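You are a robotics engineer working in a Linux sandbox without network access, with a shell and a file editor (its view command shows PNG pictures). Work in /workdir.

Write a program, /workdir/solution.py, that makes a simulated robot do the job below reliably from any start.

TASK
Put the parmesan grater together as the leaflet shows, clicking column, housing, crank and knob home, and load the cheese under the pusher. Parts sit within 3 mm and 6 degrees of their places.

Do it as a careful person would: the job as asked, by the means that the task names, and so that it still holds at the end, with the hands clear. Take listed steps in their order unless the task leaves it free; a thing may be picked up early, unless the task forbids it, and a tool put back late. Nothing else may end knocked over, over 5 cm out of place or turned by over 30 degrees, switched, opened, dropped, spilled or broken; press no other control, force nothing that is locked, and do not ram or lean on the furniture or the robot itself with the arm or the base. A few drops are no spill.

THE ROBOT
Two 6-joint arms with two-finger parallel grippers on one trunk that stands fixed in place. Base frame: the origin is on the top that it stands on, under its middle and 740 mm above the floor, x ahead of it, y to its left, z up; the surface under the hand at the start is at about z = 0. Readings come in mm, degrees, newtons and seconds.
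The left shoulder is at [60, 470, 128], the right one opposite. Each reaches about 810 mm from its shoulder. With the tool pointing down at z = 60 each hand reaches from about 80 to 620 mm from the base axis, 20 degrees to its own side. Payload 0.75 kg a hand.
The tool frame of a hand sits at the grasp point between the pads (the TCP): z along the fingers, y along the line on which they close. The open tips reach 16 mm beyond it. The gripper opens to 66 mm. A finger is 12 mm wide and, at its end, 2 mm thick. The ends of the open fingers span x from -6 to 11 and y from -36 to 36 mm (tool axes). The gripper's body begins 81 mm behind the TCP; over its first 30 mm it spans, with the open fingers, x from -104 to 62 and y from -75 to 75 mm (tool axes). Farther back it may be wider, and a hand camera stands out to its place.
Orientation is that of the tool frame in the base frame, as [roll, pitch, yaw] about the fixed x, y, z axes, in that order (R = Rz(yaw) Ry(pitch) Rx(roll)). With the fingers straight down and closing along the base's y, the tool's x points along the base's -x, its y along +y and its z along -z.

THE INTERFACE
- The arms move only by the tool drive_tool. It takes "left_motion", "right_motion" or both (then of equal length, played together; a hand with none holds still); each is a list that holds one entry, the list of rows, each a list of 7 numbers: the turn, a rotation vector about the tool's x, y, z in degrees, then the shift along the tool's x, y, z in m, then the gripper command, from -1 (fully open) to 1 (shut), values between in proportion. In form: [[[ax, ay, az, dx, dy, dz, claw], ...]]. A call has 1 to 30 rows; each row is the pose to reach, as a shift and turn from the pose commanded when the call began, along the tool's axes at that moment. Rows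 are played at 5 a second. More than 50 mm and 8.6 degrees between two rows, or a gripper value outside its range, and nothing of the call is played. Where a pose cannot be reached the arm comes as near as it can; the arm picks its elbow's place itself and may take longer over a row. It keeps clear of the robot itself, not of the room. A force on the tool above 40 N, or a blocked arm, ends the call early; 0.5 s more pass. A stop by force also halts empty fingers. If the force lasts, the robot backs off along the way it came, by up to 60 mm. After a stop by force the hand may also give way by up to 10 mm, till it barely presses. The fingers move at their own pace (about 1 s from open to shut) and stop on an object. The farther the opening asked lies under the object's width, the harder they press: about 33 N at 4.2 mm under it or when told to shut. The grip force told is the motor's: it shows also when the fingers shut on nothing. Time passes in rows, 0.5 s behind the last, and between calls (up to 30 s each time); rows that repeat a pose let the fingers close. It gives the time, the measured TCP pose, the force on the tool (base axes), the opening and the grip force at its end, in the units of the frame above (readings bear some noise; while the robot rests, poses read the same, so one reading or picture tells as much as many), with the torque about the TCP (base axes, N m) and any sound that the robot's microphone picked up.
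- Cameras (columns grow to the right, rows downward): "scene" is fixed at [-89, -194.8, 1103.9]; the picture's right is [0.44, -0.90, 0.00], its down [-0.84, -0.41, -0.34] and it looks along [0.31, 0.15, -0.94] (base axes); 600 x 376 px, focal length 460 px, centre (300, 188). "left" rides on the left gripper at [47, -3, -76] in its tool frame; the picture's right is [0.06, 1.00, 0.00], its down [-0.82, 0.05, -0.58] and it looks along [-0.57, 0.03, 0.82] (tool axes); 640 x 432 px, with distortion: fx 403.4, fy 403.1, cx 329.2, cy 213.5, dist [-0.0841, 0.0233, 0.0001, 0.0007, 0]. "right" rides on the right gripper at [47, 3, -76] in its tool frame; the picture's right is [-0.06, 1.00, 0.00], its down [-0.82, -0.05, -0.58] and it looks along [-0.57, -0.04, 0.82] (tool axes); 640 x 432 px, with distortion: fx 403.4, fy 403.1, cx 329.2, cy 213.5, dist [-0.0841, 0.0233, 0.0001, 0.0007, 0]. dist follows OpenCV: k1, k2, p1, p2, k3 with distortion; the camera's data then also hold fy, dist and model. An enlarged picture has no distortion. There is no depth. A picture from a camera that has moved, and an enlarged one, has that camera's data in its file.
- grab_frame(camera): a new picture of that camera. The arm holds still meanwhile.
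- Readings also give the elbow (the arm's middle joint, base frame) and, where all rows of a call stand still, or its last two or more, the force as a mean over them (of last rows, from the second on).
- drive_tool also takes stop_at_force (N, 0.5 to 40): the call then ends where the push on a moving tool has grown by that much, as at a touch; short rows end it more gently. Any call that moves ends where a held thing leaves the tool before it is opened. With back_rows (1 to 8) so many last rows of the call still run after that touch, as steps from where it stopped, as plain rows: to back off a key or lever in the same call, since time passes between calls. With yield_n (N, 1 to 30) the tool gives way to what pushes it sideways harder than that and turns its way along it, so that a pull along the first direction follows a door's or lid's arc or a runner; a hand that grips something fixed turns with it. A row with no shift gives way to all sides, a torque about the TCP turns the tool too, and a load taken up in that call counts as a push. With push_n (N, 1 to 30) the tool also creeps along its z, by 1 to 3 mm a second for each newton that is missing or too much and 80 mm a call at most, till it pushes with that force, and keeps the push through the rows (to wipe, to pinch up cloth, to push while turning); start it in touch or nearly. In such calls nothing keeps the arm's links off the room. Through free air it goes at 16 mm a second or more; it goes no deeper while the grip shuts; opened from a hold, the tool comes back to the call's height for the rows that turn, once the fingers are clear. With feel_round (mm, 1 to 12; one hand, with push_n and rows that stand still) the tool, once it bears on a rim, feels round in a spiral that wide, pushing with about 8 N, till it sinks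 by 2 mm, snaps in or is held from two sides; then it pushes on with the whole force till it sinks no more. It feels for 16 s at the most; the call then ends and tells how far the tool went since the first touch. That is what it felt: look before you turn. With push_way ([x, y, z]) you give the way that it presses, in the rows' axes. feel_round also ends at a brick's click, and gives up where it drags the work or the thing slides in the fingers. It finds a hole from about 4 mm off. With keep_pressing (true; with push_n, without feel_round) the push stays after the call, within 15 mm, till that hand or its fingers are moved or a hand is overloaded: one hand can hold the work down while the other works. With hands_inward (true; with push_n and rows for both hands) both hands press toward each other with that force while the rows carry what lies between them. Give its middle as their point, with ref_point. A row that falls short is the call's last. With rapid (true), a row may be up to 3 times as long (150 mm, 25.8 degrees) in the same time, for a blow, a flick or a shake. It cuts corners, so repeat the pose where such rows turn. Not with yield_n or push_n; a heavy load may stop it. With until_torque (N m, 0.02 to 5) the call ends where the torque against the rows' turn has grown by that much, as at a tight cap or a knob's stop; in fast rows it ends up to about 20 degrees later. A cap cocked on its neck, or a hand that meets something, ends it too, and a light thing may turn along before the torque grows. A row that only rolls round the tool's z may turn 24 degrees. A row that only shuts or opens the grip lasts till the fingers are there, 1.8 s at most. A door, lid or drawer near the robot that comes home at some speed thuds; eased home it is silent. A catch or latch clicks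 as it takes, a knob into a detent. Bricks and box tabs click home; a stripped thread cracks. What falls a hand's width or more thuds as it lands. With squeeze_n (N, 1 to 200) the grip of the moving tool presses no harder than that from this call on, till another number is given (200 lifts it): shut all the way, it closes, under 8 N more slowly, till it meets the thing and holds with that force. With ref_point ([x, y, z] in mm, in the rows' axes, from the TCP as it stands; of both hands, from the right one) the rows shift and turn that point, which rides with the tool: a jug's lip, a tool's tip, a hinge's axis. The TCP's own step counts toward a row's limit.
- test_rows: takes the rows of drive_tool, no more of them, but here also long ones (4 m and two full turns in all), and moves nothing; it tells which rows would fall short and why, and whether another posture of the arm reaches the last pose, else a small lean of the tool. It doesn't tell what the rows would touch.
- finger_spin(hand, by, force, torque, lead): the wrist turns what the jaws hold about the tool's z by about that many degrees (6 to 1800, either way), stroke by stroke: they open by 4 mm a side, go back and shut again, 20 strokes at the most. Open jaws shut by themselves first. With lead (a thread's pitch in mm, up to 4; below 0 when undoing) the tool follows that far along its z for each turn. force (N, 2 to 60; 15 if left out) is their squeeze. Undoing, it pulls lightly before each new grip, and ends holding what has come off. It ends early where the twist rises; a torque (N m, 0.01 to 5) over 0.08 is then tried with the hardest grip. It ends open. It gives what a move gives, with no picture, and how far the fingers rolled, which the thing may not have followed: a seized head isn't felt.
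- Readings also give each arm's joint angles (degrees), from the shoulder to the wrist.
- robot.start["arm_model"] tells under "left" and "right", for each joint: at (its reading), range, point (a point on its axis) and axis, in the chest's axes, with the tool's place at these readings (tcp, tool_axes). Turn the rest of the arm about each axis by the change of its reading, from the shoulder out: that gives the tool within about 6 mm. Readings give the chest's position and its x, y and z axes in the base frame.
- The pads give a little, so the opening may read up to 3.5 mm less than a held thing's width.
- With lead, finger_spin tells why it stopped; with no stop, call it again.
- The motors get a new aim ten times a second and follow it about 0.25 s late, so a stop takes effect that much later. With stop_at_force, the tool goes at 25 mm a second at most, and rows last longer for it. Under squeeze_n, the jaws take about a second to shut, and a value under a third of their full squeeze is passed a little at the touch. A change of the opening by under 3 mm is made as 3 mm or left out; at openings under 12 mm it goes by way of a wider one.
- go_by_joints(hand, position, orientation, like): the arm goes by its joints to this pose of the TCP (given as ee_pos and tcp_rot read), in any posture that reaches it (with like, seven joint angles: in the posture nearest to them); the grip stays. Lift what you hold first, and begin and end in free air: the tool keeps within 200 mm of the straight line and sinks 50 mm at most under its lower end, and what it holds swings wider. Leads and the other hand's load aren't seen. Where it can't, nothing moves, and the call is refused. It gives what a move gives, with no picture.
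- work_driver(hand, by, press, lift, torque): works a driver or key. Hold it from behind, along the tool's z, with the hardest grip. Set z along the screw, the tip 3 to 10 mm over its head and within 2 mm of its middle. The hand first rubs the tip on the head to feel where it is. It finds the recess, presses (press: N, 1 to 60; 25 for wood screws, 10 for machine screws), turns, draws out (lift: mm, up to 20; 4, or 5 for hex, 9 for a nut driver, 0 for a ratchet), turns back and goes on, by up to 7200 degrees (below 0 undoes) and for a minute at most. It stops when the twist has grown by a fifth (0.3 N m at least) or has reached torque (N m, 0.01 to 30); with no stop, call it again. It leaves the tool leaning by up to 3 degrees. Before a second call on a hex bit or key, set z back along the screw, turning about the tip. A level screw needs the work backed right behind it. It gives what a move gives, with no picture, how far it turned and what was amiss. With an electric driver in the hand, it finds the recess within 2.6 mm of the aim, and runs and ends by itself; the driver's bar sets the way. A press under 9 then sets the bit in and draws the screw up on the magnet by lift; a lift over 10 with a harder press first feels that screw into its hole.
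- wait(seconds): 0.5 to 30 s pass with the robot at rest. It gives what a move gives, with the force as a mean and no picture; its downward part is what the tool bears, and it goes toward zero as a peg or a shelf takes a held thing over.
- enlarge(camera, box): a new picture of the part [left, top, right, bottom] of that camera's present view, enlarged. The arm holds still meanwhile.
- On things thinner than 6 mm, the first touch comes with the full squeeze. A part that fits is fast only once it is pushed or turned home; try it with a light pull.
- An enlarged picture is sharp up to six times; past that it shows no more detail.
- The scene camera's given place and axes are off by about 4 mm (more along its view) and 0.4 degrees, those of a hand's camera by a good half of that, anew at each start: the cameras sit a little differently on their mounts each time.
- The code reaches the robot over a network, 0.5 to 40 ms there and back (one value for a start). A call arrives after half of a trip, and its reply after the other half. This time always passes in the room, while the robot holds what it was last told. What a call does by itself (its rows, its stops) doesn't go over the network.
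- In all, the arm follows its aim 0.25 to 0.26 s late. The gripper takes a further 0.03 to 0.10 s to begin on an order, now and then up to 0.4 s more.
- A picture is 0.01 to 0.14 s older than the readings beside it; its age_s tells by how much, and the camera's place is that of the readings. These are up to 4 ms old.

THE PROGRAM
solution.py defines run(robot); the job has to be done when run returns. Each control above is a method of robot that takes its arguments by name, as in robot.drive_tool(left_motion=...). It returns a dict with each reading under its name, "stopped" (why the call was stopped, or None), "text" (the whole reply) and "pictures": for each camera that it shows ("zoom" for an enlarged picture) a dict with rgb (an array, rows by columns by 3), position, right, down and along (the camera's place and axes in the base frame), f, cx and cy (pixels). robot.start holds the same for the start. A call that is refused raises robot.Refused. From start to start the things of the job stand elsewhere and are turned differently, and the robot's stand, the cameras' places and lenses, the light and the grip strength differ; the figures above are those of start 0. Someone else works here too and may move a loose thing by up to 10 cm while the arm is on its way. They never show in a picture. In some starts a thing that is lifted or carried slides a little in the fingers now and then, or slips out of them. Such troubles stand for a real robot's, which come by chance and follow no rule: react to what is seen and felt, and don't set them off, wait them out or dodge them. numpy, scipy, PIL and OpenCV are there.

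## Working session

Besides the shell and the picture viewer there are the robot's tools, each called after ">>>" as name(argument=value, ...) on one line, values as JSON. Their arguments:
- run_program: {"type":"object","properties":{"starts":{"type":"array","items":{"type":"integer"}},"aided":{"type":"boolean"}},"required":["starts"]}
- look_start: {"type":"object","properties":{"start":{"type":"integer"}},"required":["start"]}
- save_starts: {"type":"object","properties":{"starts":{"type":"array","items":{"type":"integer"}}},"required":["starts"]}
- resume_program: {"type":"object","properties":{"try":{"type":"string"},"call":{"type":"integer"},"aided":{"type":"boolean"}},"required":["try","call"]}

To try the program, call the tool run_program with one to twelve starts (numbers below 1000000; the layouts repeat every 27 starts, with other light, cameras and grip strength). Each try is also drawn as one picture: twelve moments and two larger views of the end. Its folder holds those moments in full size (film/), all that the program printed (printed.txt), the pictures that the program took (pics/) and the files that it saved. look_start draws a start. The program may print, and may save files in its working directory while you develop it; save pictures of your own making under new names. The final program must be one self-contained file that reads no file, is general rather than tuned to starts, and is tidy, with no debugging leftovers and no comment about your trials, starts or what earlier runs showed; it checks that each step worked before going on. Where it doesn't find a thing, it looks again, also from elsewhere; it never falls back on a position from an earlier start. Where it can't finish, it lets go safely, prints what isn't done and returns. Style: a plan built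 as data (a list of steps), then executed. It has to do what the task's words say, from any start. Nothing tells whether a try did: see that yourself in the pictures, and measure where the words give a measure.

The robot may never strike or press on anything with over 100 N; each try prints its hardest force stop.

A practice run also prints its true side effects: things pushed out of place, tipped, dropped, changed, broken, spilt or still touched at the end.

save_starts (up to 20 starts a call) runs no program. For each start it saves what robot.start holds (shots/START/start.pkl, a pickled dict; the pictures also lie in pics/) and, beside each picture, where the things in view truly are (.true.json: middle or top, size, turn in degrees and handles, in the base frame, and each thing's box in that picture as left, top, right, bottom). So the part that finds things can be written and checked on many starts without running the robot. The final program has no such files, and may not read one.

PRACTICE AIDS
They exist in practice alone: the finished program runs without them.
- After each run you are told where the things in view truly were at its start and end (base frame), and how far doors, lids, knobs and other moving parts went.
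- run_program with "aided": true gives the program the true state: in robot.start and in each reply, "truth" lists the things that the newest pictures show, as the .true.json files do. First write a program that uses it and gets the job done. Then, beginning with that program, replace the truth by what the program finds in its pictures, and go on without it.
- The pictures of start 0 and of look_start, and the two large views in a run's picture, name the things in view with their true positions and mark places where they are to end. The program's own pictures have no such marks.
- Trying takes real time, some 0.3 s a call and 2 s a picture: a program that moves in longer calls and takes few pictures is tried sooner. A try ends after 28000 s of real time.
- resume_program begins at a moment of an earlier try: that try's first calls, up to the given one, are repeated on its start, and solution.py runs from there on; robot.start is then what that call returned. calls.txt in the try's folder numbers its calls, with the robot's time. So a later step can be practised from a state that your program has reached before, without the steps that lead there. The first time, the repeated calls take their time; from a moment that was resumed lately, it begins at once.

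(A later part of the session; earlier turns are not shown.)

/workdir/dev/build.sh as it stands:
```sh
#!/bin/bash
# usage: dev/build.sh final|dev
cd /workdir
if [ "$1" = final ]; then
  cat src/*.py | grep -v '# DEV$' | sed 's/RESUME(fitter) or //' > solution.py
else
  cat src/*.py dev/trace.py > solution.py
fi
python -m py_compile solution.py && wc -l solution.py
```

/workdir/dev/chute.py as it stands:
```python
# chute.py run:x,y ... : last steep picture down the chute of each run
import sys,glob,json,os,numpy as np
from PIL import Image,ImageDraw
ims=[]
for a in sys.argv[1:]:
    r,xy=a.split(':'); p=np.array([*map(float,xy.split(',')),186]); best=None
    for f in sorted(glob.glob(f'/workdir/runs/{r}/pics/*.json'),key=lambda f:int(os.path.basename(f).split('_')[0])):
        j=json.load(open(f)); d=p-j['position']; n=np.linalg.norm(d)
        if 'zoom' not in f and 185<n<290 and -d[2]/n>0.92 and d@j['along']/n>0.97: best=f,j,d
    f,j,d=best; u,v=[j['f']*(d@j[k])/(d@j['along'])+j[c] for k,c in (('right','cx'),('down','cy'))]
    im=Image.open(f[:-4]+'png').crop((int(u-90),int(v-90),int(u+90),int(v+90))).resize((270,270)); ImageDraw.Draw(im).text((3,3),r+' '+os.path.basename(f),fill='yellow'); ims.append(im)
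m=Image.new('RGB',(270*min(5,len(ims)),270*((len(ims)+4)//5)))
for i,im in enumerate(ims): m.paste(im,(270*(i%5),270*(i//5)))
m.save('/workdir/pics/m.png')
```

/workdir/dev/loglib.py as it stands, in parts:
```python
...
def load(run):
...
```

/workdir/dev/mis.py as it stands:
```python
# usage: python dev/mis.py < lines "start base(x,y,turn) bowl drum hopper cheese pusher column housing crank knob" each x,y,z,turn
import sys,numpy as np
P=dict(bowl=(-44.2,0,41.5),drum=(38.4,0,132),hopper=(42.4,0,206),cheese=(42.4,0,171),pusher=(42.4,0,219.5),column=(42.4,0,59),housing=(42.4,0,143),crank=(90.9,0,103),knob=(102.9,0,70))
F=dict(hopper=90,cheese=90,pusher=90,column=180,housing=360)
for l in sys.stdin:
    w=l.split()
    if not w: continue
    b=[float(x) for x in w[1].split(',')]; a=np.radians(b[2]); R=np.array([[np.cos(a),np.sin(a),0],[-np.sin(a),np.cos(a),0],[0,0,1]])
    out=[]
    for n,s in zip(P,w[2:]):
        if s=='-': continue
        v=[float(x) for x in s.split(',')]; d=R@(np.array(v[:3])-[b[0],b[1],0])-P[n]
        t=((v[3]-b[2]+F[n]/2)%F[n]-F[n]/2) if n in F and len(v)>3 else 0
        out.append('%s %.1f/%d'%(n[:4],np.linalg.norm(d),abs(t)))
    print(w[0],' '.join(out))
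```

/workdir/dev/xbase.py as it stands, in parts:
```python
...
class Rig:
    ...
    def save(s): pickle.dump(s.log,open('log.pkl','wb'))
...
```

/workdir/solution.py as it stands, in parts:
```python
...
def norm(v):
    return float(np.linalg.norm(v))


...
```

>>> run_program(starts=[137,139,140,135], aided=true)

```text
start 137: the program ran to its end; ended at 863 s after 566 calls; force stops 0; side effects: none; picture: runs/031_start137/film.png
truly, at the start (base frame, mm): grater base middle [324.0, -12.0, 19.0], turned -90.0 degrees; cheese bowl middle [387.0, 224.0, 35.0], turned -92.0 degrees; grating drum middle [224.0, 252.0, 46.0], turned -74.0 degrees; grater hopper middle [447.0, -329.0, 28.0], turned -15.0 degrees; parmesan chunk middle [415.0, 305.0, 28.0], turned 65.0 degrees; cheese pusher middle [315.0, -306.0, 45.0], turned 174.0 degrees; grater column middle [136.0, -344.0, 41.0], turned 4.0 degrees; grater housing middle [371.0, -203.0, 71.0], turned -99.0 degrees; grater crank middle [217.0, -286.0, 26.0], turned -15.0 degrees; grater knob middle [437.0, -200.0, 29.0], turned -72.0 degrees; wide parts board middle [320.0, -283.0, 12.0], turned -87.0 degrees; small parts board middle [316.0, 252.0, 13.0], turned -92.0 degrees; leaflet middle [600.0, -51.0, 133.0], turned -94.0 degrees; roasting pan middle [550.0, 375.0, 12.0], turned -90.0 degrees
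truly, at the end (base frame, mm): grater base middle [325.0, -13.0, 19.0], turned -89.0 degrees; cheese bowl middle [325.0, 33.0, 41.0], turned -42.0 degrees; grating drum middle [326.0, -51.0, 132.0], turned -180.0 degrees; grater hopper middle [325.0, -56.0, 206.0], turned -180.0 degrees; parmesan chunk middle [325.0, -56.0, 171.0], turned -180.0 degrees; cheese pusher middle [324.0, -56.0, 220.0], turned 0.0 degrees; grater column middle [326.0, -55.0, 59.0], turned 90.0 degrees; grater housing middle [326.0, -55.0, 143.0], turned -90.0 degrees; grater crank middle [326.0, -103.0, 103.0], turned -177.0 degrees; grater knob middle [326.0, -115.0, 70.0], turned -180.0 degrees; wide parts board middle [321.0, -283.0, 12.0], turned -87.0 degrees; small parts board middle [316.0, 252.0, 13.0], turned -92.0 degrees; orange t-shirt middle [282.0, 536.0, 32.0], its own corners (two of the hem, then the upper outer ends) [[361.0, 540.0, 1.0], [289.0, 532.0, 1.0], [233.0, 634.0, 1.0], [337.0, 459.0, 1.0]], the middle of its top edge [198.0, 559.0, 5.0], 20% lying open; roasting pan middle [550.0, 375.0, 12.0], turned -90.0 degrees; red napkin middle [298.0, -618.0, 20.0], its own corners [[263.0, -562.0, 1.0], [216.0, -631.0, 3.0], [271.0, -699.0, 16.0], [410.0, -534.0, 24.0]], 24% lying open
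The grater is put together and loaded.

start 139: the program ran to its end; ended at 921 s after 582 calls; force stops 0; side effects: none; picture: runs/031_start139/film.png
truly, at the start (base frame, mm): grater base middle [327.0, 62.0, 19.0], turned -91.0 degrees; cheese bowl middle [392.0, 305.0, 35.0], turned -90.0 degrees; grating drum middle [228.0, 326.0, 46.0], turned -69.0 degrees; grater hopper middle [348.0, -253.0, 28.0], turned 1.0 degrees; parmesan chunk middle [335.0, 469.0, 16.0], turned -109.0 degrees; cheese pusher middle [329.0, -99.0, 45.0], turned -85.0 degrees; grater column middle [112.0, -255.0, 15.0], turned -165.0 degrees; grater housing middle [440.0, -110.0, 71.0], turned -14.0 degrees; grater crank middle [207.0, -295.0, 26.0], turned -115.0 degrees; grater knob middle [165.0, -78.0, 12.0], turned -97.0 degrees; wide parts board middle [320.0, -190.0, 12.0], turned -90.0 degrees; small parts board middle [320.0, 330.0, 13.0], turned -90.0 degrees; leaflet middle [594.0, 82.0, 133.0], turned -90.0 degrees
truly, at the end (base frame, mm): grater base middle [328.0, 61.0, 19.0], turned -91.0 degrees; cheese bowl middle [330.0, 106.0, 41.0], turned -61.0 degrees; grating drum middle [327.0, 23.0, 132.0], turned -2.0 degrees; grater hopper middle [327.0, 19.0, 206.0], turned -2.0 degrees; parmesan chunk middle [326.0, 19.0, 171.0], turned -2.0 degrees; cheese pusher middle [325.0, 18.0, 219.0], turned 88.0 degrees; grater column middle [327.0, 19.0, 59.0], turned -92.0 degrees; grater housing middle [327.0, 19.0, 143.0], turned -92.0 degrees; grater crank middle [325.0, -29.0, 103.0], turned 175.0 degrees; grater knob middle [324.0, -41.0, 70.0], turned -2.0 degrees; small parts board middle [320.0, 330.0, 13.0], turned -90.0 degrees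; red napkin middle [297.0, -518.0, 20.0], its own corners [[263.0, -462.0, 1.0], [216.0, -531.0, 3.0], [271.0, -599.0, 16.0], [409.0, -434.0, 24.0]], 24% lying open; wide parts board middle [320.0, -190.0, 12.0], turned -90.0 degrees; roasting pan middle [550.0, 475.0, 12.0], turned -90.0 degrees; orange t-shirt middle [282.0, 636.0, 32.0], its own corners (two of the hem, then the upper outer ends) [[361.0, 640.0, 1.0], [289.0, 632.0, 1.0], [233.0, 734.0, 1.0], [337.0, 559.0, 1.0]], the middle of its top edge [198.0, 659.0, 5.0], 20% lying open; table caddy middle [547.0, -513.0, 13.0], turned -90.0 degrees
cheese: the cheese does not sit in its place
The grater is put together and loaded.

start 140: the program ran to its end; ended at 844 s after 538 calls; force stops 0; side effects: none; picture: runs/031_start140/film.png
truly, at the start (base frame, mm): grater base middle [296.0, -25.0, 19.0], turned -76.0 degrees; cheese bowl middle [392.0, 205.0, 35.0], turned -90.0 degrees; grating drum middle [228.0, 226.0, 46.0], turned -70.0 degrees; grater hopper middle [420.0, -418.0, 23.0], turned -96.0 degrees; parmesan chunk middle [305.0, 366.0, 16.0], turned -135.0 degrees; cheese pusher middle [522.0, -313.0, 19.0], turned 111.0 degrees; grater column middle [138.0, -351.0, 41.0], turned -66.0 degrees; grater housing middle [307.0, -236.0, 71.0], turned -102.0 degrees; grater crank middle [194.0, -252.0, 26.0], turned 102.0 degrees; grater knob middle [270.0, -369.0, 29.0], turned -94.0 degrees; small parts board middle [320.0, 230.0, 13.0], turned -90.0 degrees; wide parts board middle [320.0, -290.0, 12.0], turned -90.0 degrees; leaflet middle [610.0, -52.0, 133.0], turned -89.0 degrees; roasting pan middle [550.0, 375.0, 12.0], turned -90.0 degrees
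truly, at the end (base frame, mm): grater base middle [297.0, -26.0, 19.0], turned -75.0 degrees; cheese bowl middle [285.0, 16.0, 41.0], turned -113.0 degrees; grating drum middle [306.0, -63.0, 132.0], turned -166.0 degrees; grater hopper middle [307.0, -67.0, 206.0], turned 14.0 degrees; parmesan chunk middle [306.0, -68.0, 171.0], turned -166.0 degrees; cheese pusher middle [305.0, -67.0, 220.0], turned 104.0 degrees; grater column middle [307.0, -67.0, 59.0], turned 104.0 degrees; grater housing middle [307.0, -67.0, 143.0], turned -76.0 degrees; grater crank middle [319.0, -113.0, 103.0], turned 16.0 degrees; grater knob middle [322.0, -125.0, 70.0], turned 14.0 degrees; wide parts board middle [320.0, -290.0, 12.0], turned -90.0 degrees; small parts board middle [320.0, 230.0, 13.0], turned -90.0 degrees; orange t-shirt middle [282.0, 536.0, 32.0], its own corners (two of the hem, then the upper outer ends) [[361.0, 540.0, 1.0], [289.0, 532.0, 1.0], [233.0, 634.0, 1.0], [337.0, 459.0, 1.0]], the middle of its top edge [198.0, 559.0, 5.0], 20% lying open; roasting pan middle [550.0, 375.0, 12.0], turned -90.0 degrees; red napkin middle [298.0, -618.0, 20.0], its own corners [[263.0, -562.0, 1.0], [216.0, -631.0, 3.0], [271.0, -699.0, 16.0], [410.0, -534.0, 24.0]], 24% lying open
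The grater is put together and loaded.

start 135: the program ran to its end; ended at 778 s after 498 calls; force stops 0; side effects: none; picture: runs/031_start135/film.png
truly, at the start (base frame, mm): grater base middle [341.0, -35.0, 19.0], turned -86.0 degrees; cheese bowl middle [371.0, 247.0, 35.0], turned -81.0 degrees; grating drum middle [206.0, 243.0, 46.0], turned -64.0 degrees; grater hopper middle [455.0, -412.0, 24.0], turned 76.0 degrees; parmesan chunk middle [345.0, 341.0, 28.0], turned -147.0 degrees; cheese pusher middle [299.0, -361.0, 45.0], turned -85.0 degrees; grater column middle [228.0, -266.0, 53.0], turned -172.0 degrees; grater housing middle [349.0, -221.0, 71.0], turned 58.0 degrees; grater crank middle [225.0, -393.0, 26.0], turned 135.0 degrees; grater knob middle [344.0, -317.0, 29.0], turned 9.0 degrees; small parts board middle [296.0, 261.0, 13.0], turned -81.0 degrees; leaflet middle [606.0, -32.0, 133.0], turned -90.0 degrees; wide parts board middle [336.0, -295.0, 12.0], turned -86.0 degrees; roasting pan middle [550.0, 375.0, 12.0], turned -90.0 degrees
truly, at the end (base frame, mm): grater base middle [342.0, -36.0, 19.0], turned -86.0 degrees; cheese bowl middle [339.0, 7.0, 41.0], turned -44.0 degrees; grating drum middle [344.0, -75.0, 132.0], turned 4.0 degrees; grater hopper middle [344.0, -79.0, 206.0], turned -86.0 degrees; parmesan chunk middle [346.0, -77.0, 171.0], turned 4.0 degrees; cheese pusher middle [345.0, -79.0, 220.0], turned -87.0 degrees; grater column middle [344.0, -78.0, 59.0], turned 94.0 degrees; grater housing middle [344.0, -78.0, 143.0], turned -86.0 degrees; grater crank middle [348.0, -126.0, 103.0], turned 179.0 degrees; grater knob middle [348.0, -139.0, 70.0], turned -176.0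 degrees; wide parts board middle [336.0, -295.0, 12.0], turned -86.0 degrees; small parts board middle [296.0, 261.0, 13.0], turned -81.0 degrees; orange t-shirt middle [282.0, 536.0, 32.0], its own corners (two of the hem, then the upper outer ends) [[361.0, 540.0, 1.0], [289.0, 532.0, 1.0], [233.0, 634.0, 1.0], [337.0, 459.0, 1.0]], the middle of its top edge [198.0, 559.0, 5.0], 20% lying open; roasting pan middle [550.0, 375.0, 12.0], turned -90.0 degrees; red napkin middle [297.0, -618.0, 20.0], its own corners [[263.0, -562.0, 1.0], [216.0, -631.0, 3.0], [271.0, -699.0, 16.0], [409.0, -534.0, 24.0]], 24% lying open
The grater is put together and loaded.
```

```bash
cd /workdir; for r in runs/031_* ; do echo == $r; grep  "plumb\|MISHAP" $r/trace.txt | cut -c1-150 ; done; python dev/mis.py <<'EOF'
137 325,-13,-89 325,33,41 326,-51,132 325,-56,206,-180 325,-56,171,-180 324,-56,220,0 326,-55,59,90 326,-55,143,-90 326,-103,103 326,-115,70
139 328,61,-91 330,106,41 327,23,132 327,19,206,-2 326,19,171,-2 325,18,219,88 327,19,59,-92 327,19,143,-92 325,-29,103 324,-41,70
140 297,-26,-75 285,16,41 306,-63,132 307,-67,206,14 306,-68,171,-166 305,-67,220,104 307,-67,59,104 307,-67,143,-76 319,-113,103 322,-125,70
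135 342,-36,-86 339,7,41 344,-75,132 344,-79,206,-86 346,-77,171,4 345,-79,220,-87 344,-78,59,94 344,-78,143,-86 348,-126,103 348,-139,70
EOF
```

```text
== runs/031_start135
353 p107 552s plumb 1.23 1.8
355 p108 554s plumb -0.61 0.8
360 p110 559s plumb after -0.41 -0.26
403 p123 619s plumb after -0.03 -0.26
450 p137 704s plumb after 0.23 -0.26
496 p151 770s plumb after 0.23 -0.26
== runs/031_start137
411 p118 634s plumb 0.29 -0.03
416 p120 639s plumb after 0.17 -0.05
456 p133 699s plumb after 0.2 -1.05
523 p154 798s plumb after 0.27 -1.05
564 p168 855s plumb after 0.28 -1.05
== runs/031_start139
393 p115 626s plumb -1.97 -0.97
395 p116 627s plumb -0.23 1.05
400 p118 632s plumb after -0.3 0.05
403 p119 638s plumb after -0.46 0.05
441 p132 686s plumb after 0.19 -0.95
488 p146 769s MISHAP the cheese does not sit in its place verify assemble>verify
537 p163 862s plumb after 0.05 -0.95
580 p177 912s plumb after 0.02 -1.95
== runs/031_start140
378 p106 582s plumb 2.02 1.67
380 p107 584s plumb 0.58 -0.26
385 p109 589s plumb after 0.55 0.44
427 p122 651s plumb after 0.64 -0.52
466 p136 724s plumb after 0.68 -0.52
535 p156 833s plumb after 0.63 -0.52
137 bowl 2.0/0 drum 0.5/0 hopp 1.0/1 chee 1.0/1 push 1.9/1 colu 0.5/1 hous 0.5/1 cran 1.1/0 knob 1.2/0
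139 bowl 1.6/0 drum 0.5/0 hopp 0.5/1 chee 1.3/1 push 2.4/1 colu 0.5/1 hous 0.5/1 cran 1.7/0 knob 2.4/0
140 bowl 1.0/0 drum 0.9/0 hopp 1.0/1 chee 2.2/1 push 3.0/1 colu 1.0/1 hous 1.0/1 cran 1.7/0 knob 1.7/0
135 bowl 1.2/0 drum 1.0/0 hopp 1.2/0 chee 1.7/0 push 0.9/1 colu 1.0/0 hous 1.0/0 cran 0.8/0 knob 1.2/0
```

```bash
cd /workdir; dev/build.sh final && python dev/lint.py; cp solution.py /tmp/final_032.py; rm -rf /tmp/src_032; cp -r src /tmp/src_032; grep -n "DEV\|LOG(\|truth\|open(\|TRUE_" solution.py | head; diff /tmp/final_029.py solution.py
```

```text
2541 solution.py
long 0 max 100
unused local novelty {'camera'}
unused local end_on {'q'}
undefined set()
suspect []
2394,2399c2394,2406
<         """Swings the crank by its knob until it hangs straight down."""
<         axle = self.where("base") @ PLACES["crank"]
<         down, aside, _ = (inverse(axle) @ self.where("knob"))[:3, 3]
<         swing = axle @ spin(-math.degrees(math.atan2(aside, down)) * Z) @ inverse(axle)
<         self.settle(self.hand, swing @ self.where(self.hand), ON_PADS, spread(0.8, 1.5), tries=3)
<         self.attach("crank", swing @ self.where("crank"))
---
>         """Swings the crank by its knob until it is seen to hang straight down."""
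>         hand = self.hand
>         self.belief.doubt("base", spread([1, 1, 0], [0, 0, 0.5]))
>         for _ in range(4):
>             self.belief.doubt("crank", spread(0.7, [1, 1, 3]), np.eye(4))
>             self.track_grater(self.check_grip(hand))
>             axle = self.where("base") @ PLACES["crank"]
>             down, aside, _ = (inverse(axle) @ self.where("knob"))[:3, 3]
>             if abs(aside) < 1:
>                 break
>             swing = axle @ spin(-math.degrees(math.atan2(aside, down)) * Z) @ inverse(axle)
>             self.settle(hand, swing @ self.where(hand), ON_PADS, spread(0.7, 1.5), tries=3)
>             self.attach("crank", swing @ self.where("crank"))
```

>>> run_program(starts=[144,145,146,147,148,149,150,151])

```text
start 144: the program ran to its end; ended at 895 s after 584 calls; force stops 0; side effects: none; picture: runs/032_start144/film.png
truly, at the start (base frame, mm): grater base middle [291.0, -29.0, 19.0], turned -109.0 degrees; cheese bowl middle [383.0, 327.0, 35.0], turned -15.0 degrees; grating drum middle [204.0, 283.0, 46.0], turned -75.0 degrees; grater hopper middle [368.0, -353.0, 28.0], turned -164.0 degrees; parmesan chunk middle [298.0, 228.0, 28.0], turned 106.0 degrees; cheese pusher middle [311.0, -261.0, 45.0], turned -36.0 degrees; grater column middle [195.0, -269.0, 53.0], turned 53.0 degrees; grater housing middle [389.0, -249.0, 71.0], turned -86.0 degrees; grater crank middle [173.0, -348.0, 23.0], turned 46.0 degrees; grater knob middle [436.0, -185.0, 29.0], turned -86.0 degrees; wide parts board middle [317.0, -297.0, 12.0], turned -86.0 degrees; small parts board middle [296.0, 278.0, 13.0], turned -96.0 degrees; leaflet middle [601.0, -42.0, 133.0], turned -89.0 degrees; roasting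 pan middle [550.0, 375.0, 12.0], turned -90.0 degrees
truly, at the end (base frame, mm): grater base middle [291.0, -30.0, 19.0], turned -109.0 degrees; cheese bowl middle [305.0, 12.0, 41.0], turned 6.0 degrees; grating drum middle [279.0, -66.0, 132.0], turned -19.0 degrees; grater hopper middle [278.0, -69.0, 206.0], turned -109.0 degrees; parmesan chunk middle [279.0, -72.0, 171.0], turned 161.0 degrees; cheese pusher middle [279.0, -70.0, 220.0], turned 71.0 degrees; grater column middle [278.0, -70.0, 59.0], turned 71.0 degrees; grater housing middle [278.0, -70.0, 143.0], turned -109.0 degrees; grater crank middle [263.0, -115.0, 103.0], turned -18.0 degrees; grater knob middle [260.0, -128.0, 70.0], turned -19.0 degrees; wide parts board middle [317.0, -297.0, 12.0], turned -86.0 degrees; small parts board middle [296.0, 278.0, 13.0], turned -96.0 degrees; orange t-shirt middle [282.0, 536.0, 32.0], its own corners (two of the hem, then the upper outer ends) [[361.0, 540.0, 1.0], [289.0, 532.0, 1.0], [233.0, 634.0, 1.0], [337.0, 459.0, 1.0]], the middle of its top edge [198.0, 559.0, 5.0], 20% lying open; roasting pan middle [550.0, 375.0, 12.0], turned -90.0 degrees; red napkin middle [298.0, -618.0, 20.0], its own corners [[263.0, -562.0, 1.0], [216.0, -631.0, 3.0], [271.0, -699.0, 16.0], [410.0, -534.0, 24.0]], 24% lying open
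The grater is put together and loaded.

start 145: the program ran to its end; ended at 1010 s after 604 calls; force stops 0; side effects: none; picture: runs/032_start145/film.png
truly, at the start (base frame, mm): grater base middle [319.0, 81.0, 19.0], turned -107.0 degrees; cheese bowl middle [394.0, 380.0, 35.0], turned -180.0 degrees; grating drum middle [218.0, 376.0, 46.0], turned -80.0 degrees; grater hopper middle [379.0, -277.0, 28.0], turned -90.0 degrees; parmesan chunk middle [272.0, 348.0, 28.0], turned 12.0 degrees; cheese pusher middle [291.0, -97.0, 45.0], turned -54.0 degrees; grater column middle [156.0, -293.0, 41.0], turned 96.0 degrees; grater housing middle [369.0, -182.0, 71.0], turned 121.0 degrees; grater crank middle [159.0, -181.0, 21.0], turned -34.0 degrees; grater knob middle [287.0, -225.0, 29.0], turned -136.0 degrees; small parts board middle [309.0, 363.0, 13.0], turned -101.0 degrees; roasting pan middle [550.0, 475.0, 12.0], turned -90.0 degrees; wide parts board middle [320.0, -190.0, 12.0], turned -90.0 degrees; orange t-shirt middle [282.0, 636.0, 32.0], its own corners (two of the hem, then the upper outer ends) [[361.0, 640.0, 1.0], [289.0, 632.0, 1.0], [233.0, 734.0, 1.0], [336.0, 559.0, 1.0]], the middle of its top edge [198.0, 659.0, 5.0], 20% lying open; leaflet middle [602.0, 27.0, 133.0], turned -91.0 degrees
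truly, at the end (base frame, mm): grater base middle [319.0, 80.0, 19.0], turned -107.0 degrees; cheese bowl middle [332.0, 123.0, 41.0], turned -117.0 degrees; grating drum middle [307.0, 44.0, 132.0], turned -18.0 degrees; grater hopper middle [306.0, 41.0, 206.0], turned 73.0 degrees; parmesan chunk middle [307.0, 38.0, 171.0], turned 163.0 degrees; cheese pusher middle [308.0, 40.0, 220.0], turned -107.0 degrees; grater column middle [306.0, 40.0, 59.0], turned -107.0 degrees; grater housing middle [306.0, 40.0, 143.0], turned -108.0 degrees; grater crank middle [292.0, -5.0, 103.0], turned -17.0 degrees; grater knob middle [288.0, -17.0, 70.0], turned 162.0 degrees; small parts board middle [309.0, 363.0, 13.0], turned -101.0 degrees; red napkin middle [298.0, -518.0, 20.0], its own corners [[263.0, -462.0, 1.0], [216.0, -531.0, 3.0], [271.0, -599.0, 16.0], [410.0, -434.0, 24.0]], 24% lying open; wide parts board middle [320.0, -190.0, 12.0], turned -90.0 degrees; orange t-shirt middle [282.0, 636.0, 32.0], its own corners (two of the hem, then the upper outer ends) [[361.0, 640.0, 1.0], [289.0, 632.0, 1.0], [233.0, 734.0, 1.0], [336.0, 559.0, 1.0]], the middle of its top edge [198.0, 659.0, 5.0], 20% lying open; roasting pan middle [550.0, 475.0, 12.0], turned -90.0 degrees; table caddy middle [547.0, -513.0, 13.0], turned -90.0 degrees
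housing: stopped in row 6 (right hand): the held thing left the tool; the commanded pose is now the measured one
cheese: the cheese does not sit in its place
The grater is put together and loaded.

start 146: the program ran to its end; ended at 827 s after 519 calls; force stops 0; side effects: none; picture: runs/032_start146/film.png
truly, at the start (base frame, mm): grater base middle [313.0, 98.0, 19.0], turned -89.0 degrees; cheese bowl middle [401.0, 334.0, 35.0], turned 8.0 degrees; grating drum middle [223.0, 343.0, 46.0], turned -66.0 degrees; grater hopper middle [443.0, -296.0, 25.0], turned -119.0 degrees; parmesan chunk middle [292.0, 295.0, 28.0], turned -52.0 degrees; cheese pusher middle [299.0, -223.0, 45.0], turned -113.0 degrees; grater column middle [231.0, -215.0, 53.0], turned -64.0 degrees; grater housing middle [431.0, -103.0, 71.0], turned 43.0 degrees; grater crank middle [130.0, -218.0, 14.0], turned -46.0 degrees; grater knob middle [308.0, -280.0, 29.0], turned 56.0 degrees; wide parts board middle [320.0, -190.0, 12.0], turned -90.0 degrees; small parts board middle [315.0, 347.0, 13.0], turned -90.0 degrees; leaflet middle [609.0, 79.0, 133.0], turned -88.0 degrees; roasting pan middle [550.0, 475.0, 12.0], turned -90.0 degrees
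truly, at the end (base frame, mm): grater base middle [313.0, 97.0, 19.0], turned -88.0 degrees; cheese bowl middle [311.0, 141.0, 41.0], turned -150.0 degrees; grating drum middle [314.0, 59.0, 132.0], turned 1.0 degrees; grater hopper middle [314.0, 55.0, 206.0], turned 1.0 degrees; parmesan chunk middle [315.0, 55.0, 171.0], turned 91.0 degrees; cheese pusher middle [314.0, 55.0, 220.0], turned -179.0 degrees; grater column middle [314.0, 55.0, 59.0], turned 92.0 degrees; grater housing middle [314.0, 55.0, 143.0], turned -89.0 degrees; grater crank middle [316.0, 7.0, 103.0], turned 2.0 degrees; grater knob middle [317.0, -5.0, 70.0], turned -179.0 degrees; small parts board middle [315.0, 347.0, 13.0], turned -90.0 degrees; red napkin middle [297.0, -518.0, 20.0], its own corners [[263.0, -462.0, 1.0], [216.0, -531.0, 3.0], [271.0, -599.0, 16.0], [409.0, -434.0, 24.0]], 24% lying open; wide parts board middle [320.0, -190.0, 12.0], turned -90.0 degrees; orange t-shirt middle [282.0, 636.0, 32.0], its own corners (two of the hem, then the upper outer ends) [[361.0, 640.0, 1.0], [289.0, 632.0, 1.0], [233.0, 734.0, 1.0], [337.0, 559.0, 1.0]], the middle of its top edge [198.0, 659.0, 5.0], 20% lying open; roasting pan middle [550.0, 475.0, 12.0], turned -90.0 degrees; table caddy middle [547.0, -513.0, 13.0], turned -90.0 degrees
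bowl: the bowl is no longer where it was
The grater is put together and loaded.

start 147: the program ran to its end; ended at 894 s after 579 calls; force stops 0; side effects: none; picture: runs/032_start147/film.png
truly, at the start (base frame, mm): grater base middle [355.0, -45.0, 19.0], turned -93.0 degrees; cheese bowl middle [378.0, 246.0, 35.0], turned -91.0 degrees; grating drum middle [215.0, 271.0, 46.0], turned -75.0 degrees; grater hopper middle [407.0, -383.0, 28.0], turned -54.0 degrees; parmesan chunk middle [295.0, 291.0, 28.0], turned -107.0 degrees; cheese pusher middle [259.0, -291.0, 45.0], turned 170.0 degrees; grater column middle [189.0, -294.0, 53.0], turned 171.0 degrees; grater housing middle [448.0, -244.0, 71.0], turned 115.0 degrees; grater crank middle [222.0, -373.0, 26.0], turned 38.0 degrees; grater knob middle [245.0, -200.0, 29.0], turned 23.0 degrees; wide parts board middle [320.0, -290.0, 12.0], turned -90.0 degrees; small parts board middle [307.0, 273.0, 13.0], turned -91.0 degrees; leaflet middle [610.0, -25.0, 133.0], turned -90.0 degrees
truly, at the end (base frame, mm): grater base middle [356.0, -45.0, 19.0], turned -93.0 degrees; cheese bowl middle [360.0, -1.0, 41.0], turned -94.0 degrees; grating drum middle [354.0, -84.0, 132.0], turned -3.0 degrees; grater hopper middle [354.0, -88.0, 206.0], turned -3.0 degrees; parmesan chunk middle [353.0, -86.0, 171.0], turned 86.0 degrees; cheese pusher middle [352.0, -88.0, 220.0], turned 87.0 degrees; grater column middle [354.0, -87.0, 59.0], turned 87.0 degrees; grater housing middle [354.0, -87.0, 143.0], turned -93.0 degrees; grater crank middle [352.0, -135.0, 103.0], turned -1.0 degrees; grater knob middle [352.0, -148.0, 70.0], turned -3.0 degrees; wide parts board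 middle [320.0, -290.0, 12.0], turned -90.0 degrees; small parts board middle [307.0, 273.0, 13.0], turned -91.0 degrees; orange t-shirt middle [282.0, 536.0, 32.0], its own corners (two of the hem, then the upper outer ends) [[361.0, 540.0, 1.0], [289.0, 532.0, 1.0], [233.0, 634.0, 1.0], [337.0, 459.0, 1.0]], the middle of its top edge [198.0, 559.0, 5.0], 20% lying open; roasting pan middle [550.0, 375.0, 12.0], turned -90.0 degrees; red napkin middle [298.0, -618.0, 20.0], its own corners [[263.0, -562.0, 1.0], [216.0, -631.0, 3.0], [271.0, -699.0, 16.0], [410.0, -534.0, 24.0]], 24% lying open
cheese: the cheese cannot be fitted as it is held
The grater is put together and loaded.

start 148: the program ran to its end; ended at 1022 s after 660 calls; force stops 0; side effects: none; picture: runs/032_start148/film.png
truly, at the start (base frame, mm): grater base middle [270.0, -27.0, 19.0], turned -102.0 degrees; cheese bowl middle [337.0, 255.0, 35.0], turned -80.0 degrees; grating drum middle [167.0, 250.0, 46.0], turned -70.0 degrees; grater hopper middle [445.0, -357.0, 28.0], turned -84.0 degrees; parmesan chunk middle [240.0, 310.0, 28.0], turned 31.0 degrees; cheese pusher middle [317.0, -197.0, 45.0], turned 92.0 degrees; grater column middle [161.0, -344.0, 41.0], turned -143.0 degrees; grater housing middle [544.0, -273.0, 28.0], turned -57.0 degrees; grater crank middle [143.0, -252.0, 14.0], turned 85.0 degrees; grater knob middle [266.0, -257.0, 29.0], turned -143.0 degrees; wide parts board middle [320.0, -290.0, 12.0], turned -90.0 degrees; small parts board middle [259.0, 252.0, 13.0], turned -91.0 degrees; leaflet middle [615.0, -14.0, 133.0], turned -90.0 degrees; roasting pan middle [550.0, 375.0, 12.0], turned -90.0 degrees
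truly, at the end (base frame, mm): grater base middle [270.0, -28.0, 19.0], turned -102.0 degrees; cheese bowl middle [278.0, 17.0, 41.0], turned 130.0 degrees; grating drum middle [263.0, -65.0, 132.0], turned 169.0 degrees; grater hopper middle [261.0, -69.0, 206.0], turned -11.0 degrees; parmesan chunk middle [260.0, -69.0, 171.0], turned 169.0 degrees; cheese pusher middle [260.0, -68.0, 220.0], turned 79.0 degrees; grater housing middle [262.0, -69.0, 143.0], turned -101.0 degrees; grater crank middle [251.0, -116.0, 103.0], turned 169.0 degrees; grater knob middle [247.0, -128.0, 70.0], turned -11.0 degrees; wide parts board middle [320.0, -290.0, 12.0], turned -90.0 degrees; small parts board middle [259.0, 252.0, 13.0], turned -91.0 degrees; orange t-shirt middle [282.0, 536.0, 32.0], its own corners (two of the hem, then the upper outer ends) [[361.0, 540.0, 1.0], [289.0, 532.0, 1.0], [233.0, 634.0, 1.0], [337.0, 459.0, 1.0]], the middle of its top edge [198.0, 559.0, 5.0], 20% lying open; roasting pan middle [550.0, 375.0, 12.0], turned -90.0 degrees; red napkin middle [298.0, -618.0, 20.0], its own corners [[263.0, -562.0, 1.0], [216.0, -631.0, 3.0], [271.0, -699.0, 16.0], [410.0, -534.0, 24.0]], 24% lying open
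crank: the crank is no longer where it was
cheese: stopped in row 11 (left hand): the held thing left the tool; the commanded pose is now the measured one
The grater is put together and loaded.

start 149: the program ran to its end; ended at 793 s after 504 calls; force stops 0; side effects: none; picture: runs/032_start149/film.png
truly, at the start (base frame, mm): grater base middle [278.0, 128.0, 19.0], turned -106.0 degrees; cheese bowl middle [395.0, 483.0, 35.0], turned -13.0 degrees; grating drum middle [214.0, 397.0, 46.0], turned -73.0 degrees; grater hopper middle [423.0, -266.0, 25.0], turned -127.0 degrees; parmesan chunk middle [316.0, 344.0, 28.0], turned -16.0 degrees; cheese pusher middle [343.0, -180.0, 45.0], turned 180.0 degrees; grater column middle [179.0, -116.0, 53.0], turned 143.0 degrees; grater housing middle [420.0, -63.0, 71.0], turned 144.0 degrees; grater crank middle [145.0, -198.0, 20.0], turned 34.0 degrees; grater knob middle [333.0, -251.0, 29.0], turned -115.0 degrees; small parts board middle [306.0, 396.0, 13.0], turned -93.0 degrees; roasting pan middle [550.0, 525.0, 12.0], turned -90.0 degrees; red napkin middle [297.0, -468.0, 20.0], its own corners [[263.0, -412.0, 1.0], [216.0, -481.0, 3.0], [271.0, -549.0, 16.0], [409.0, -384.0, 24.0]], 24% lying open; orange t-shirt middle [282.0, 686.0, 32.0], its own corners (two of the hem, then the upper outer ends) [[361.0, 690.0, 1.0], [289.0, 682.0, 1.0], [233.0, 784.0, 1.0], [337.0, 609.0, 1.0]], the middle of its top edge [198.0, 709.0, 5.0], 20% lying open; leaflet middle [597.0, 110.0, 133.0], turned -95.0 degrees; table caddy middle [547.0, -463.0, 13.0], turned -90.0 degrees
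truly, at the end (base frame, mm): grater base middle [279.0, 128.0, 19.0], turned -106.0 degrees; cheese bowl middle [292.0, 170.0, 41.0], turned 79.0 degrees; grating drum middle [268.0, 92.0, 132.0], turned -16.0 degrees; grater hopper middle [266.0, 89.0, 206.0], turned 74.0 degrees; parmesan chunk middle [267.0, 87.0, 171.0], turned 165.0 degrees; cheese pusher middle [265.0, 88.0, 220.0], turned 164.0 degrees; grater column middle [267.0, 88.0, 59.0], turned -106.0 degrees; grater housing middle [267.0, 88.0, 143.0], turned -106.0 degrees; grater crank middle [254.0, 42.0, 103.0], turned -10.0 degrees; grater knob middle [251.0, 30.0, 70.0], turned -16.0 degrees; small parts board middle [306.0, 396.0, 13.0], turned -93.0 degrees; red napkin middle [297.0, -468.0, 20.0], its own corners [[263.0, -412.0, 1.0], [216.0, -481.0, 3.0], [271.0, -549.0, 16.0], [409.0, -384.0, 24.0]], 24% lying open; wide parts board middle [312.0, -147.0, 12.0], turned -87.0 degrees; table caddy middle [547.0, -463.0, 13.0], turned -90.0 degrees; roasting pan middle [550.0, 525.0, 12.0], turned -90.0 degrees; leaflet middle [597.0, 110.0, 133.0], turned -95.0 degrees
The grater is put together and loaded.

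start 150: the program ran to its end; ended at 956 s after 632 calls; force stops 0; side effects: none; picture: runs/032_start150/film.png
truly, at the start (base frame, mm): grater base middle [340.0, 81.0, 19.0], turned -78.0 degrees; cheese bowl middle [380.0, 330.0, 35.0], turned -88.0 degrees; grating drum middle [215.0, 345.0, 46.0], turned -72.0 degrees; grater hopper middle [434.0, -262.0, 28.0], turned -113.0 degrees; parmesan chunk middle [310.0, 440.0, 28.0], turned 56.0 degrees; cheese pusher middle [287.0, -132.0, 45.0], turned 152.0 degrees; grater column middle [128.0, -226.0, 41.0], turned -89.0 degrees; grater housing middle [107.0, -33.0, 34.0], turned 164.0 degrees; grater crank middle [186.0, -314.0, 22.0], turned 60.0 degrees; grater knob middle [303.0, -259.0, 29.0], turned -92.0 degrees; red napkin middle [297.0, -518.0, 20.0], its own corners [[263.0, -462.0, 1.0], [216.0, -531.0, 3.0], [271.0, -599.0, 16.0], [409.0, -434.0, 24.0]], 24% lying open; small parts board middle [307.0, 352.0, 13.0], turned -88.0 degrees; table caddy middle [547.0, -513.0, 13.0], turned -90.0 degrees; roasting pan middle [550.0, 475.0, 12.0], turned -90.0 degrees; wide parts board middle [320.0, -189.0, 12.0], turned -92.0 degrees; leaflet middle [603.0, 57.0, 133.0], turned -90.0 degrees
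truly, at the end (base frame, mm): grater base middle [340.0, 80.0, 19.0], turned -78.0 degrees; cheese bowl middle [330.0, 125.0, 41.0], turned -26.0 degrees; grating drum middle [348.0, 43.0, 132.0], turned 12.0 degrees; grater hopper middle [348.0, 40.0, 206.0], turned 12.0 degrees; cheese pusher middle [350.0, 39.0, 220.0], turned 102.0 degrees; grater column middle [349.0, 39.0, 59.0], turned 102.0 degrees; grater housing middle [349.0, 39.0, 143.0], turned -78.0 degrees; grater crank middle [359.0, -8.0, 103.0], turned 12.0 degrees; grater knob middle [363.0, -20.0, 70.0], turned 12.0 degrees; small parts board middle [307.0, 352.0, 13.0], turned -88.0 degrees; red napkin middle [297.0, -518.0, 20.0], its own corners [[263.0, -462.0, 1.0], [216.0, -531.0, 3.0], [271.0, -599.0, 16.0], [409.0, -434.0, 24.0]], 24% lying open; wide parts board middle [320.0, -189.0, 12.0], turned -92.0 degrees; orange t-shirt middle [282.0, 636.0, 32.0], its own corners (two of the hem, then the upper outer ends) [[361.0, 640.0, 1.0], [289.0, 632.0, 1.0], [233.0, 734.0, 1.0], [337.0, 559.0, 1.0]], the middle of its top edge [198.0, 659.0, 5.0], 20% lying open; roasting pan middle [550.0, 475.0, 12.0], turned -90.0 degrees; table caddy middle [547.0, -513.0, 13.0], turned -90.0 degrees
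knob: the knob is no longer where it was
The grater is put together and loaded.

start 151: the program ran to its end; ended at 1171 s after 745 calls; force stops 0; side effects: none; picture: runs/032_start151/film.png
truly, at the start (base frame, mm): grater base middle [309.0, -12.0, 19.0], turned -96.0 degrees; cheese bowl middle [409.0, 271.0, 35.0], turned 166.0 degrees; grating drum middle [228.0, 226.0, 46.0], turned -64.0 degrees; grater hopper middle [420.0, -371.0, 28.0], turned 153.0 degrees; parmesan chunk middle [274.0, 350.0, 21.0], turned 96.0 degrees; cheese pusher middle [527.0, -286.0, 19.0], turned -171.0 degrees; grater column middle [89.0, -303.0, 19.0], turned 91.0 degrees; grater housing middle [457.0, -200.0, 71.0], turned 75.0 degrees; grater crank middle [232.0, -351.0, 26.0], turned -109.0 degrees; grater knob middle [287.0, -311.0, 29.0], turned -9.0 degrees; small parts board middle [320.0, 230.0, 13.0], turned -90.0 degrees; wide parts board middle [326.0, -286.0, 12.0], turned -94.0 degrees; leaflet middle [611.0, -41.0, 133.0], turned -91.0 degrees; roasting pan middle [550.0, 375.0, 12.0], turned -90.0 degrees
truly, at the end (base frame, mm): grater base middle [310.0, -12.0, 19.0], turned -96.0 degrees; cheese bowl middle [314.0, 33.0, 41.0], turned -57.0 degrees; grating drum middle [306.0, -50.0, 132.0], turned -6.0 degrees; grater hopper middle [305.0, -55.0, 206.0], turned -96.0 degrees; parmesan chunk middle [306.0, -53.0, 171.0], turned -96.0 degrees; cheese pusher middle [307.0, -55.0, 220.0], turned -96.0 degrees; grater column middle [305.0, -54.0, 59.0], turned -96.0 degrees; grater housing middle [305.0, -54.0, 143.0], turned -96.0 degrees; grater crank middle [300.0, -102.0, 103.0], turned 169.0 degrees; grater knob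 middle [299.0, -114.0, 70.0], turned -6.0 degrees; wide parts board middle [326.0, -286.0, 12.0], turned -94.0 degrees; small parts board middle [320.0, 230.0, 13.0], turned -90.0 degrees; orange t-shirt middle [282.0, 536.0, 32.0], its own corners (two of the hem, then the upper outer ends) [[361.0, 540.0, 1.0], [289.0, 532.0, 1.0], [233.0, 634.0, 1.0], [337.0, 459.0, 1.0]], the middle of its top edge [198.0, 559.0, 5.0], 20% lying open; roasting pan middle [550.0, 375.0, 12.0], turned -90.0 degrees; red napkin middle [297.0, -618.0, 20.0], its own corners [[263.0, -562.0, 1.0], [216.0, -631.0, 3.0], [271.0, -699.0, 16.0], [409.0, -534.0, 24.0]], 24% lying open
column: the column is not to be seen in the fingers
column: stopped in row 1 (right hand): the held thing left the tool; the commanded pose is now the measured one
cheese: the left arm does not reach
cheese: the cheese cannot be fitted as it is held
The grater is put together and loaded.
```

```bash
cd /workdir; python dev/mis.py <<'EOF'
144 291,-30,-109 305,12,41 279,-66,132 278,-69,206,-109 279,-72,171,161 279,-70,220,71 278,-70,59,71 278,-70,143,-109 263,-115,103 260,-128,70
145 319,80,-107 332,123,41 307,44,132 306,41,206,73 307,38,171,163 308,40,220,-107 306,40,59,-107 306,40,143,-108 292,-5,103 288,-17,70
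146 313,97,-88 311,141,41 314,59,132 314,55,206,1 315,55,171,91 314,55,220,-179 314,55,59,92 314,55,143,-89 316,7,103 317,-5,70
147 356,-45,-93 360,-1,41 354,-84,132 354,-88,206,-3 353,-86,171,86 352,-88,220,87 354,-87,59,87 354,-87,143,-93 352,-135,103 352,-148,70
148 270,-28,-102 278,17,41 263,-65,132 261,-69,206,-11 260,-69,171,169 260,-68,220,79 - 262,-69,143,-101 251,-116,103 247,-128,70
149 279,128,-106 292,170,41 268,92,132 266,89,206,74 267,87,171,165 265,88,220,164 267,88,59,-106 267,88,143,-106 254,42,103 251,30,70
150 340,80,-78 330,125,41 348,43,132 348,40,206,12 - 350,39,220,102 349,39,59,102 349,39,143,-78 359,-8,103 363,-20,70
151 310,-12,-96 314,33,41 306,-50,132 305,-55,206,-96 306,-53,171,-96 307,-55,220,-96 305,-54,59,-96 305,-54,143,-96 300,-102,103 299,-114,70
EOF
rm -f pics/m.png; python dev/chute.py 032_start150:349,39 032_start145:306,40 032_start148:262,-69
```

```text
144 bowl 0.7/0 drum 0.6/0 hopp 1.4/0 chee 2.6/0 push 1.9/0 colu 0.8/0 hous 0.8/0 cran 1.9/0 knob 2.6/0
145 bowl 0.9/0 drum 1.1/0 hopp 1.7/0 chee 1.5/0 push 1.6/0 colu 0.8/0 hous 0.8/1 cran 2.0/0 knob 1.7/0
146 bowl 0.7/0 drum 0.5/0 hopp 0.6/1 chee 0.6/1 push 0.8/1 colu 0.6/0 hous 0.6/1 cran 0.9/0 knob 0.9/0
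147 bowl 1.8/0 drum 0.7/0 hopp 0.7/0 chee 1.6/1 push 2.0/0 colu 0.4/0 hous 0.4/0 cran 1.1/0 knob 1.4/0
148 bowl 2.2/0 drum 1.1/0 hopp 0.5/1 chee 1.3/1 push 2.0/1 hous 0.9/1 cran 0.9/0 knob 1.7/0
149 bowl 1.1/0 drum 1.0/0 hopp 2.2/0 chee 0.4/1 push 2.5/0 colu 0.8/0 hous 0.8/0 cran 1.4/0 knob 1.0/0
150 bowl 2.0/0 drum 0.6/0 hopp 1.7/0 push 1.4/0 colu 0.5/0 hous 0.5/0 cran 0.9/0 knob 1.7/0
151 bowl 1.3/0 drum 0.2/0 hopp 1.0/0 chee 1.2/0 push 1.7/0 colu 0.6/0 hous 0.6/0 cran 0.6/0 knob 0.4/0
```

View /workdir/pics/m.png

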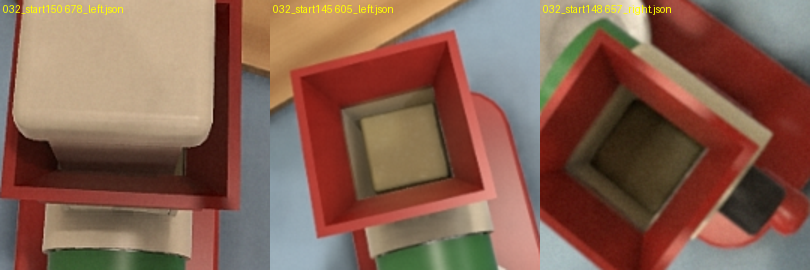

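```bash
cd /workdir; rm -f pics/m.png; python - <<'EOF'
import glob,json,os,numpy as np
from PIL import Image,ImageDraw
p=np.array([349,39,186.]); ims=[]
for f in sorted(glob.glob('/workdir/runs/032_start150/pics/*.json'),key=lambda f:int(os.path.basename(f).split('_')[0])):
    j=json.load(open(f)); d=p-j['position']; n=np.linalg.norm(d)
    if int(os.path.basename(f).split('_')[0])>560 and 'zoom' not in f and 150<n<320 and -d[2]/n>0.9 and d@j['along']/n>0.95:
        u,v=[j['f']*(d@j[k])/(d@j['along'])+j[c] for k,c in (('right','cx'),('down','cy'))]
        im=Image.open(f[:-4]+'png').crop((int(u-90),int(v-90),int(u+90),int(v+90))).resize((270,270)); ImageDraw.Draw(im).text((3,3),os.path.basename(f),fill='yellow'); ims.append(im)
ims=ims[-5:]
m=Image.new('RGB',(270*len(ims),270))
for i,im in enumerate(ims): m.paste(im,(270*i,0))
m.save('/workdir/pics/m.png')
EOF
cmp solution.py /tmp/final_032.py && echo same
```

```text
same
```

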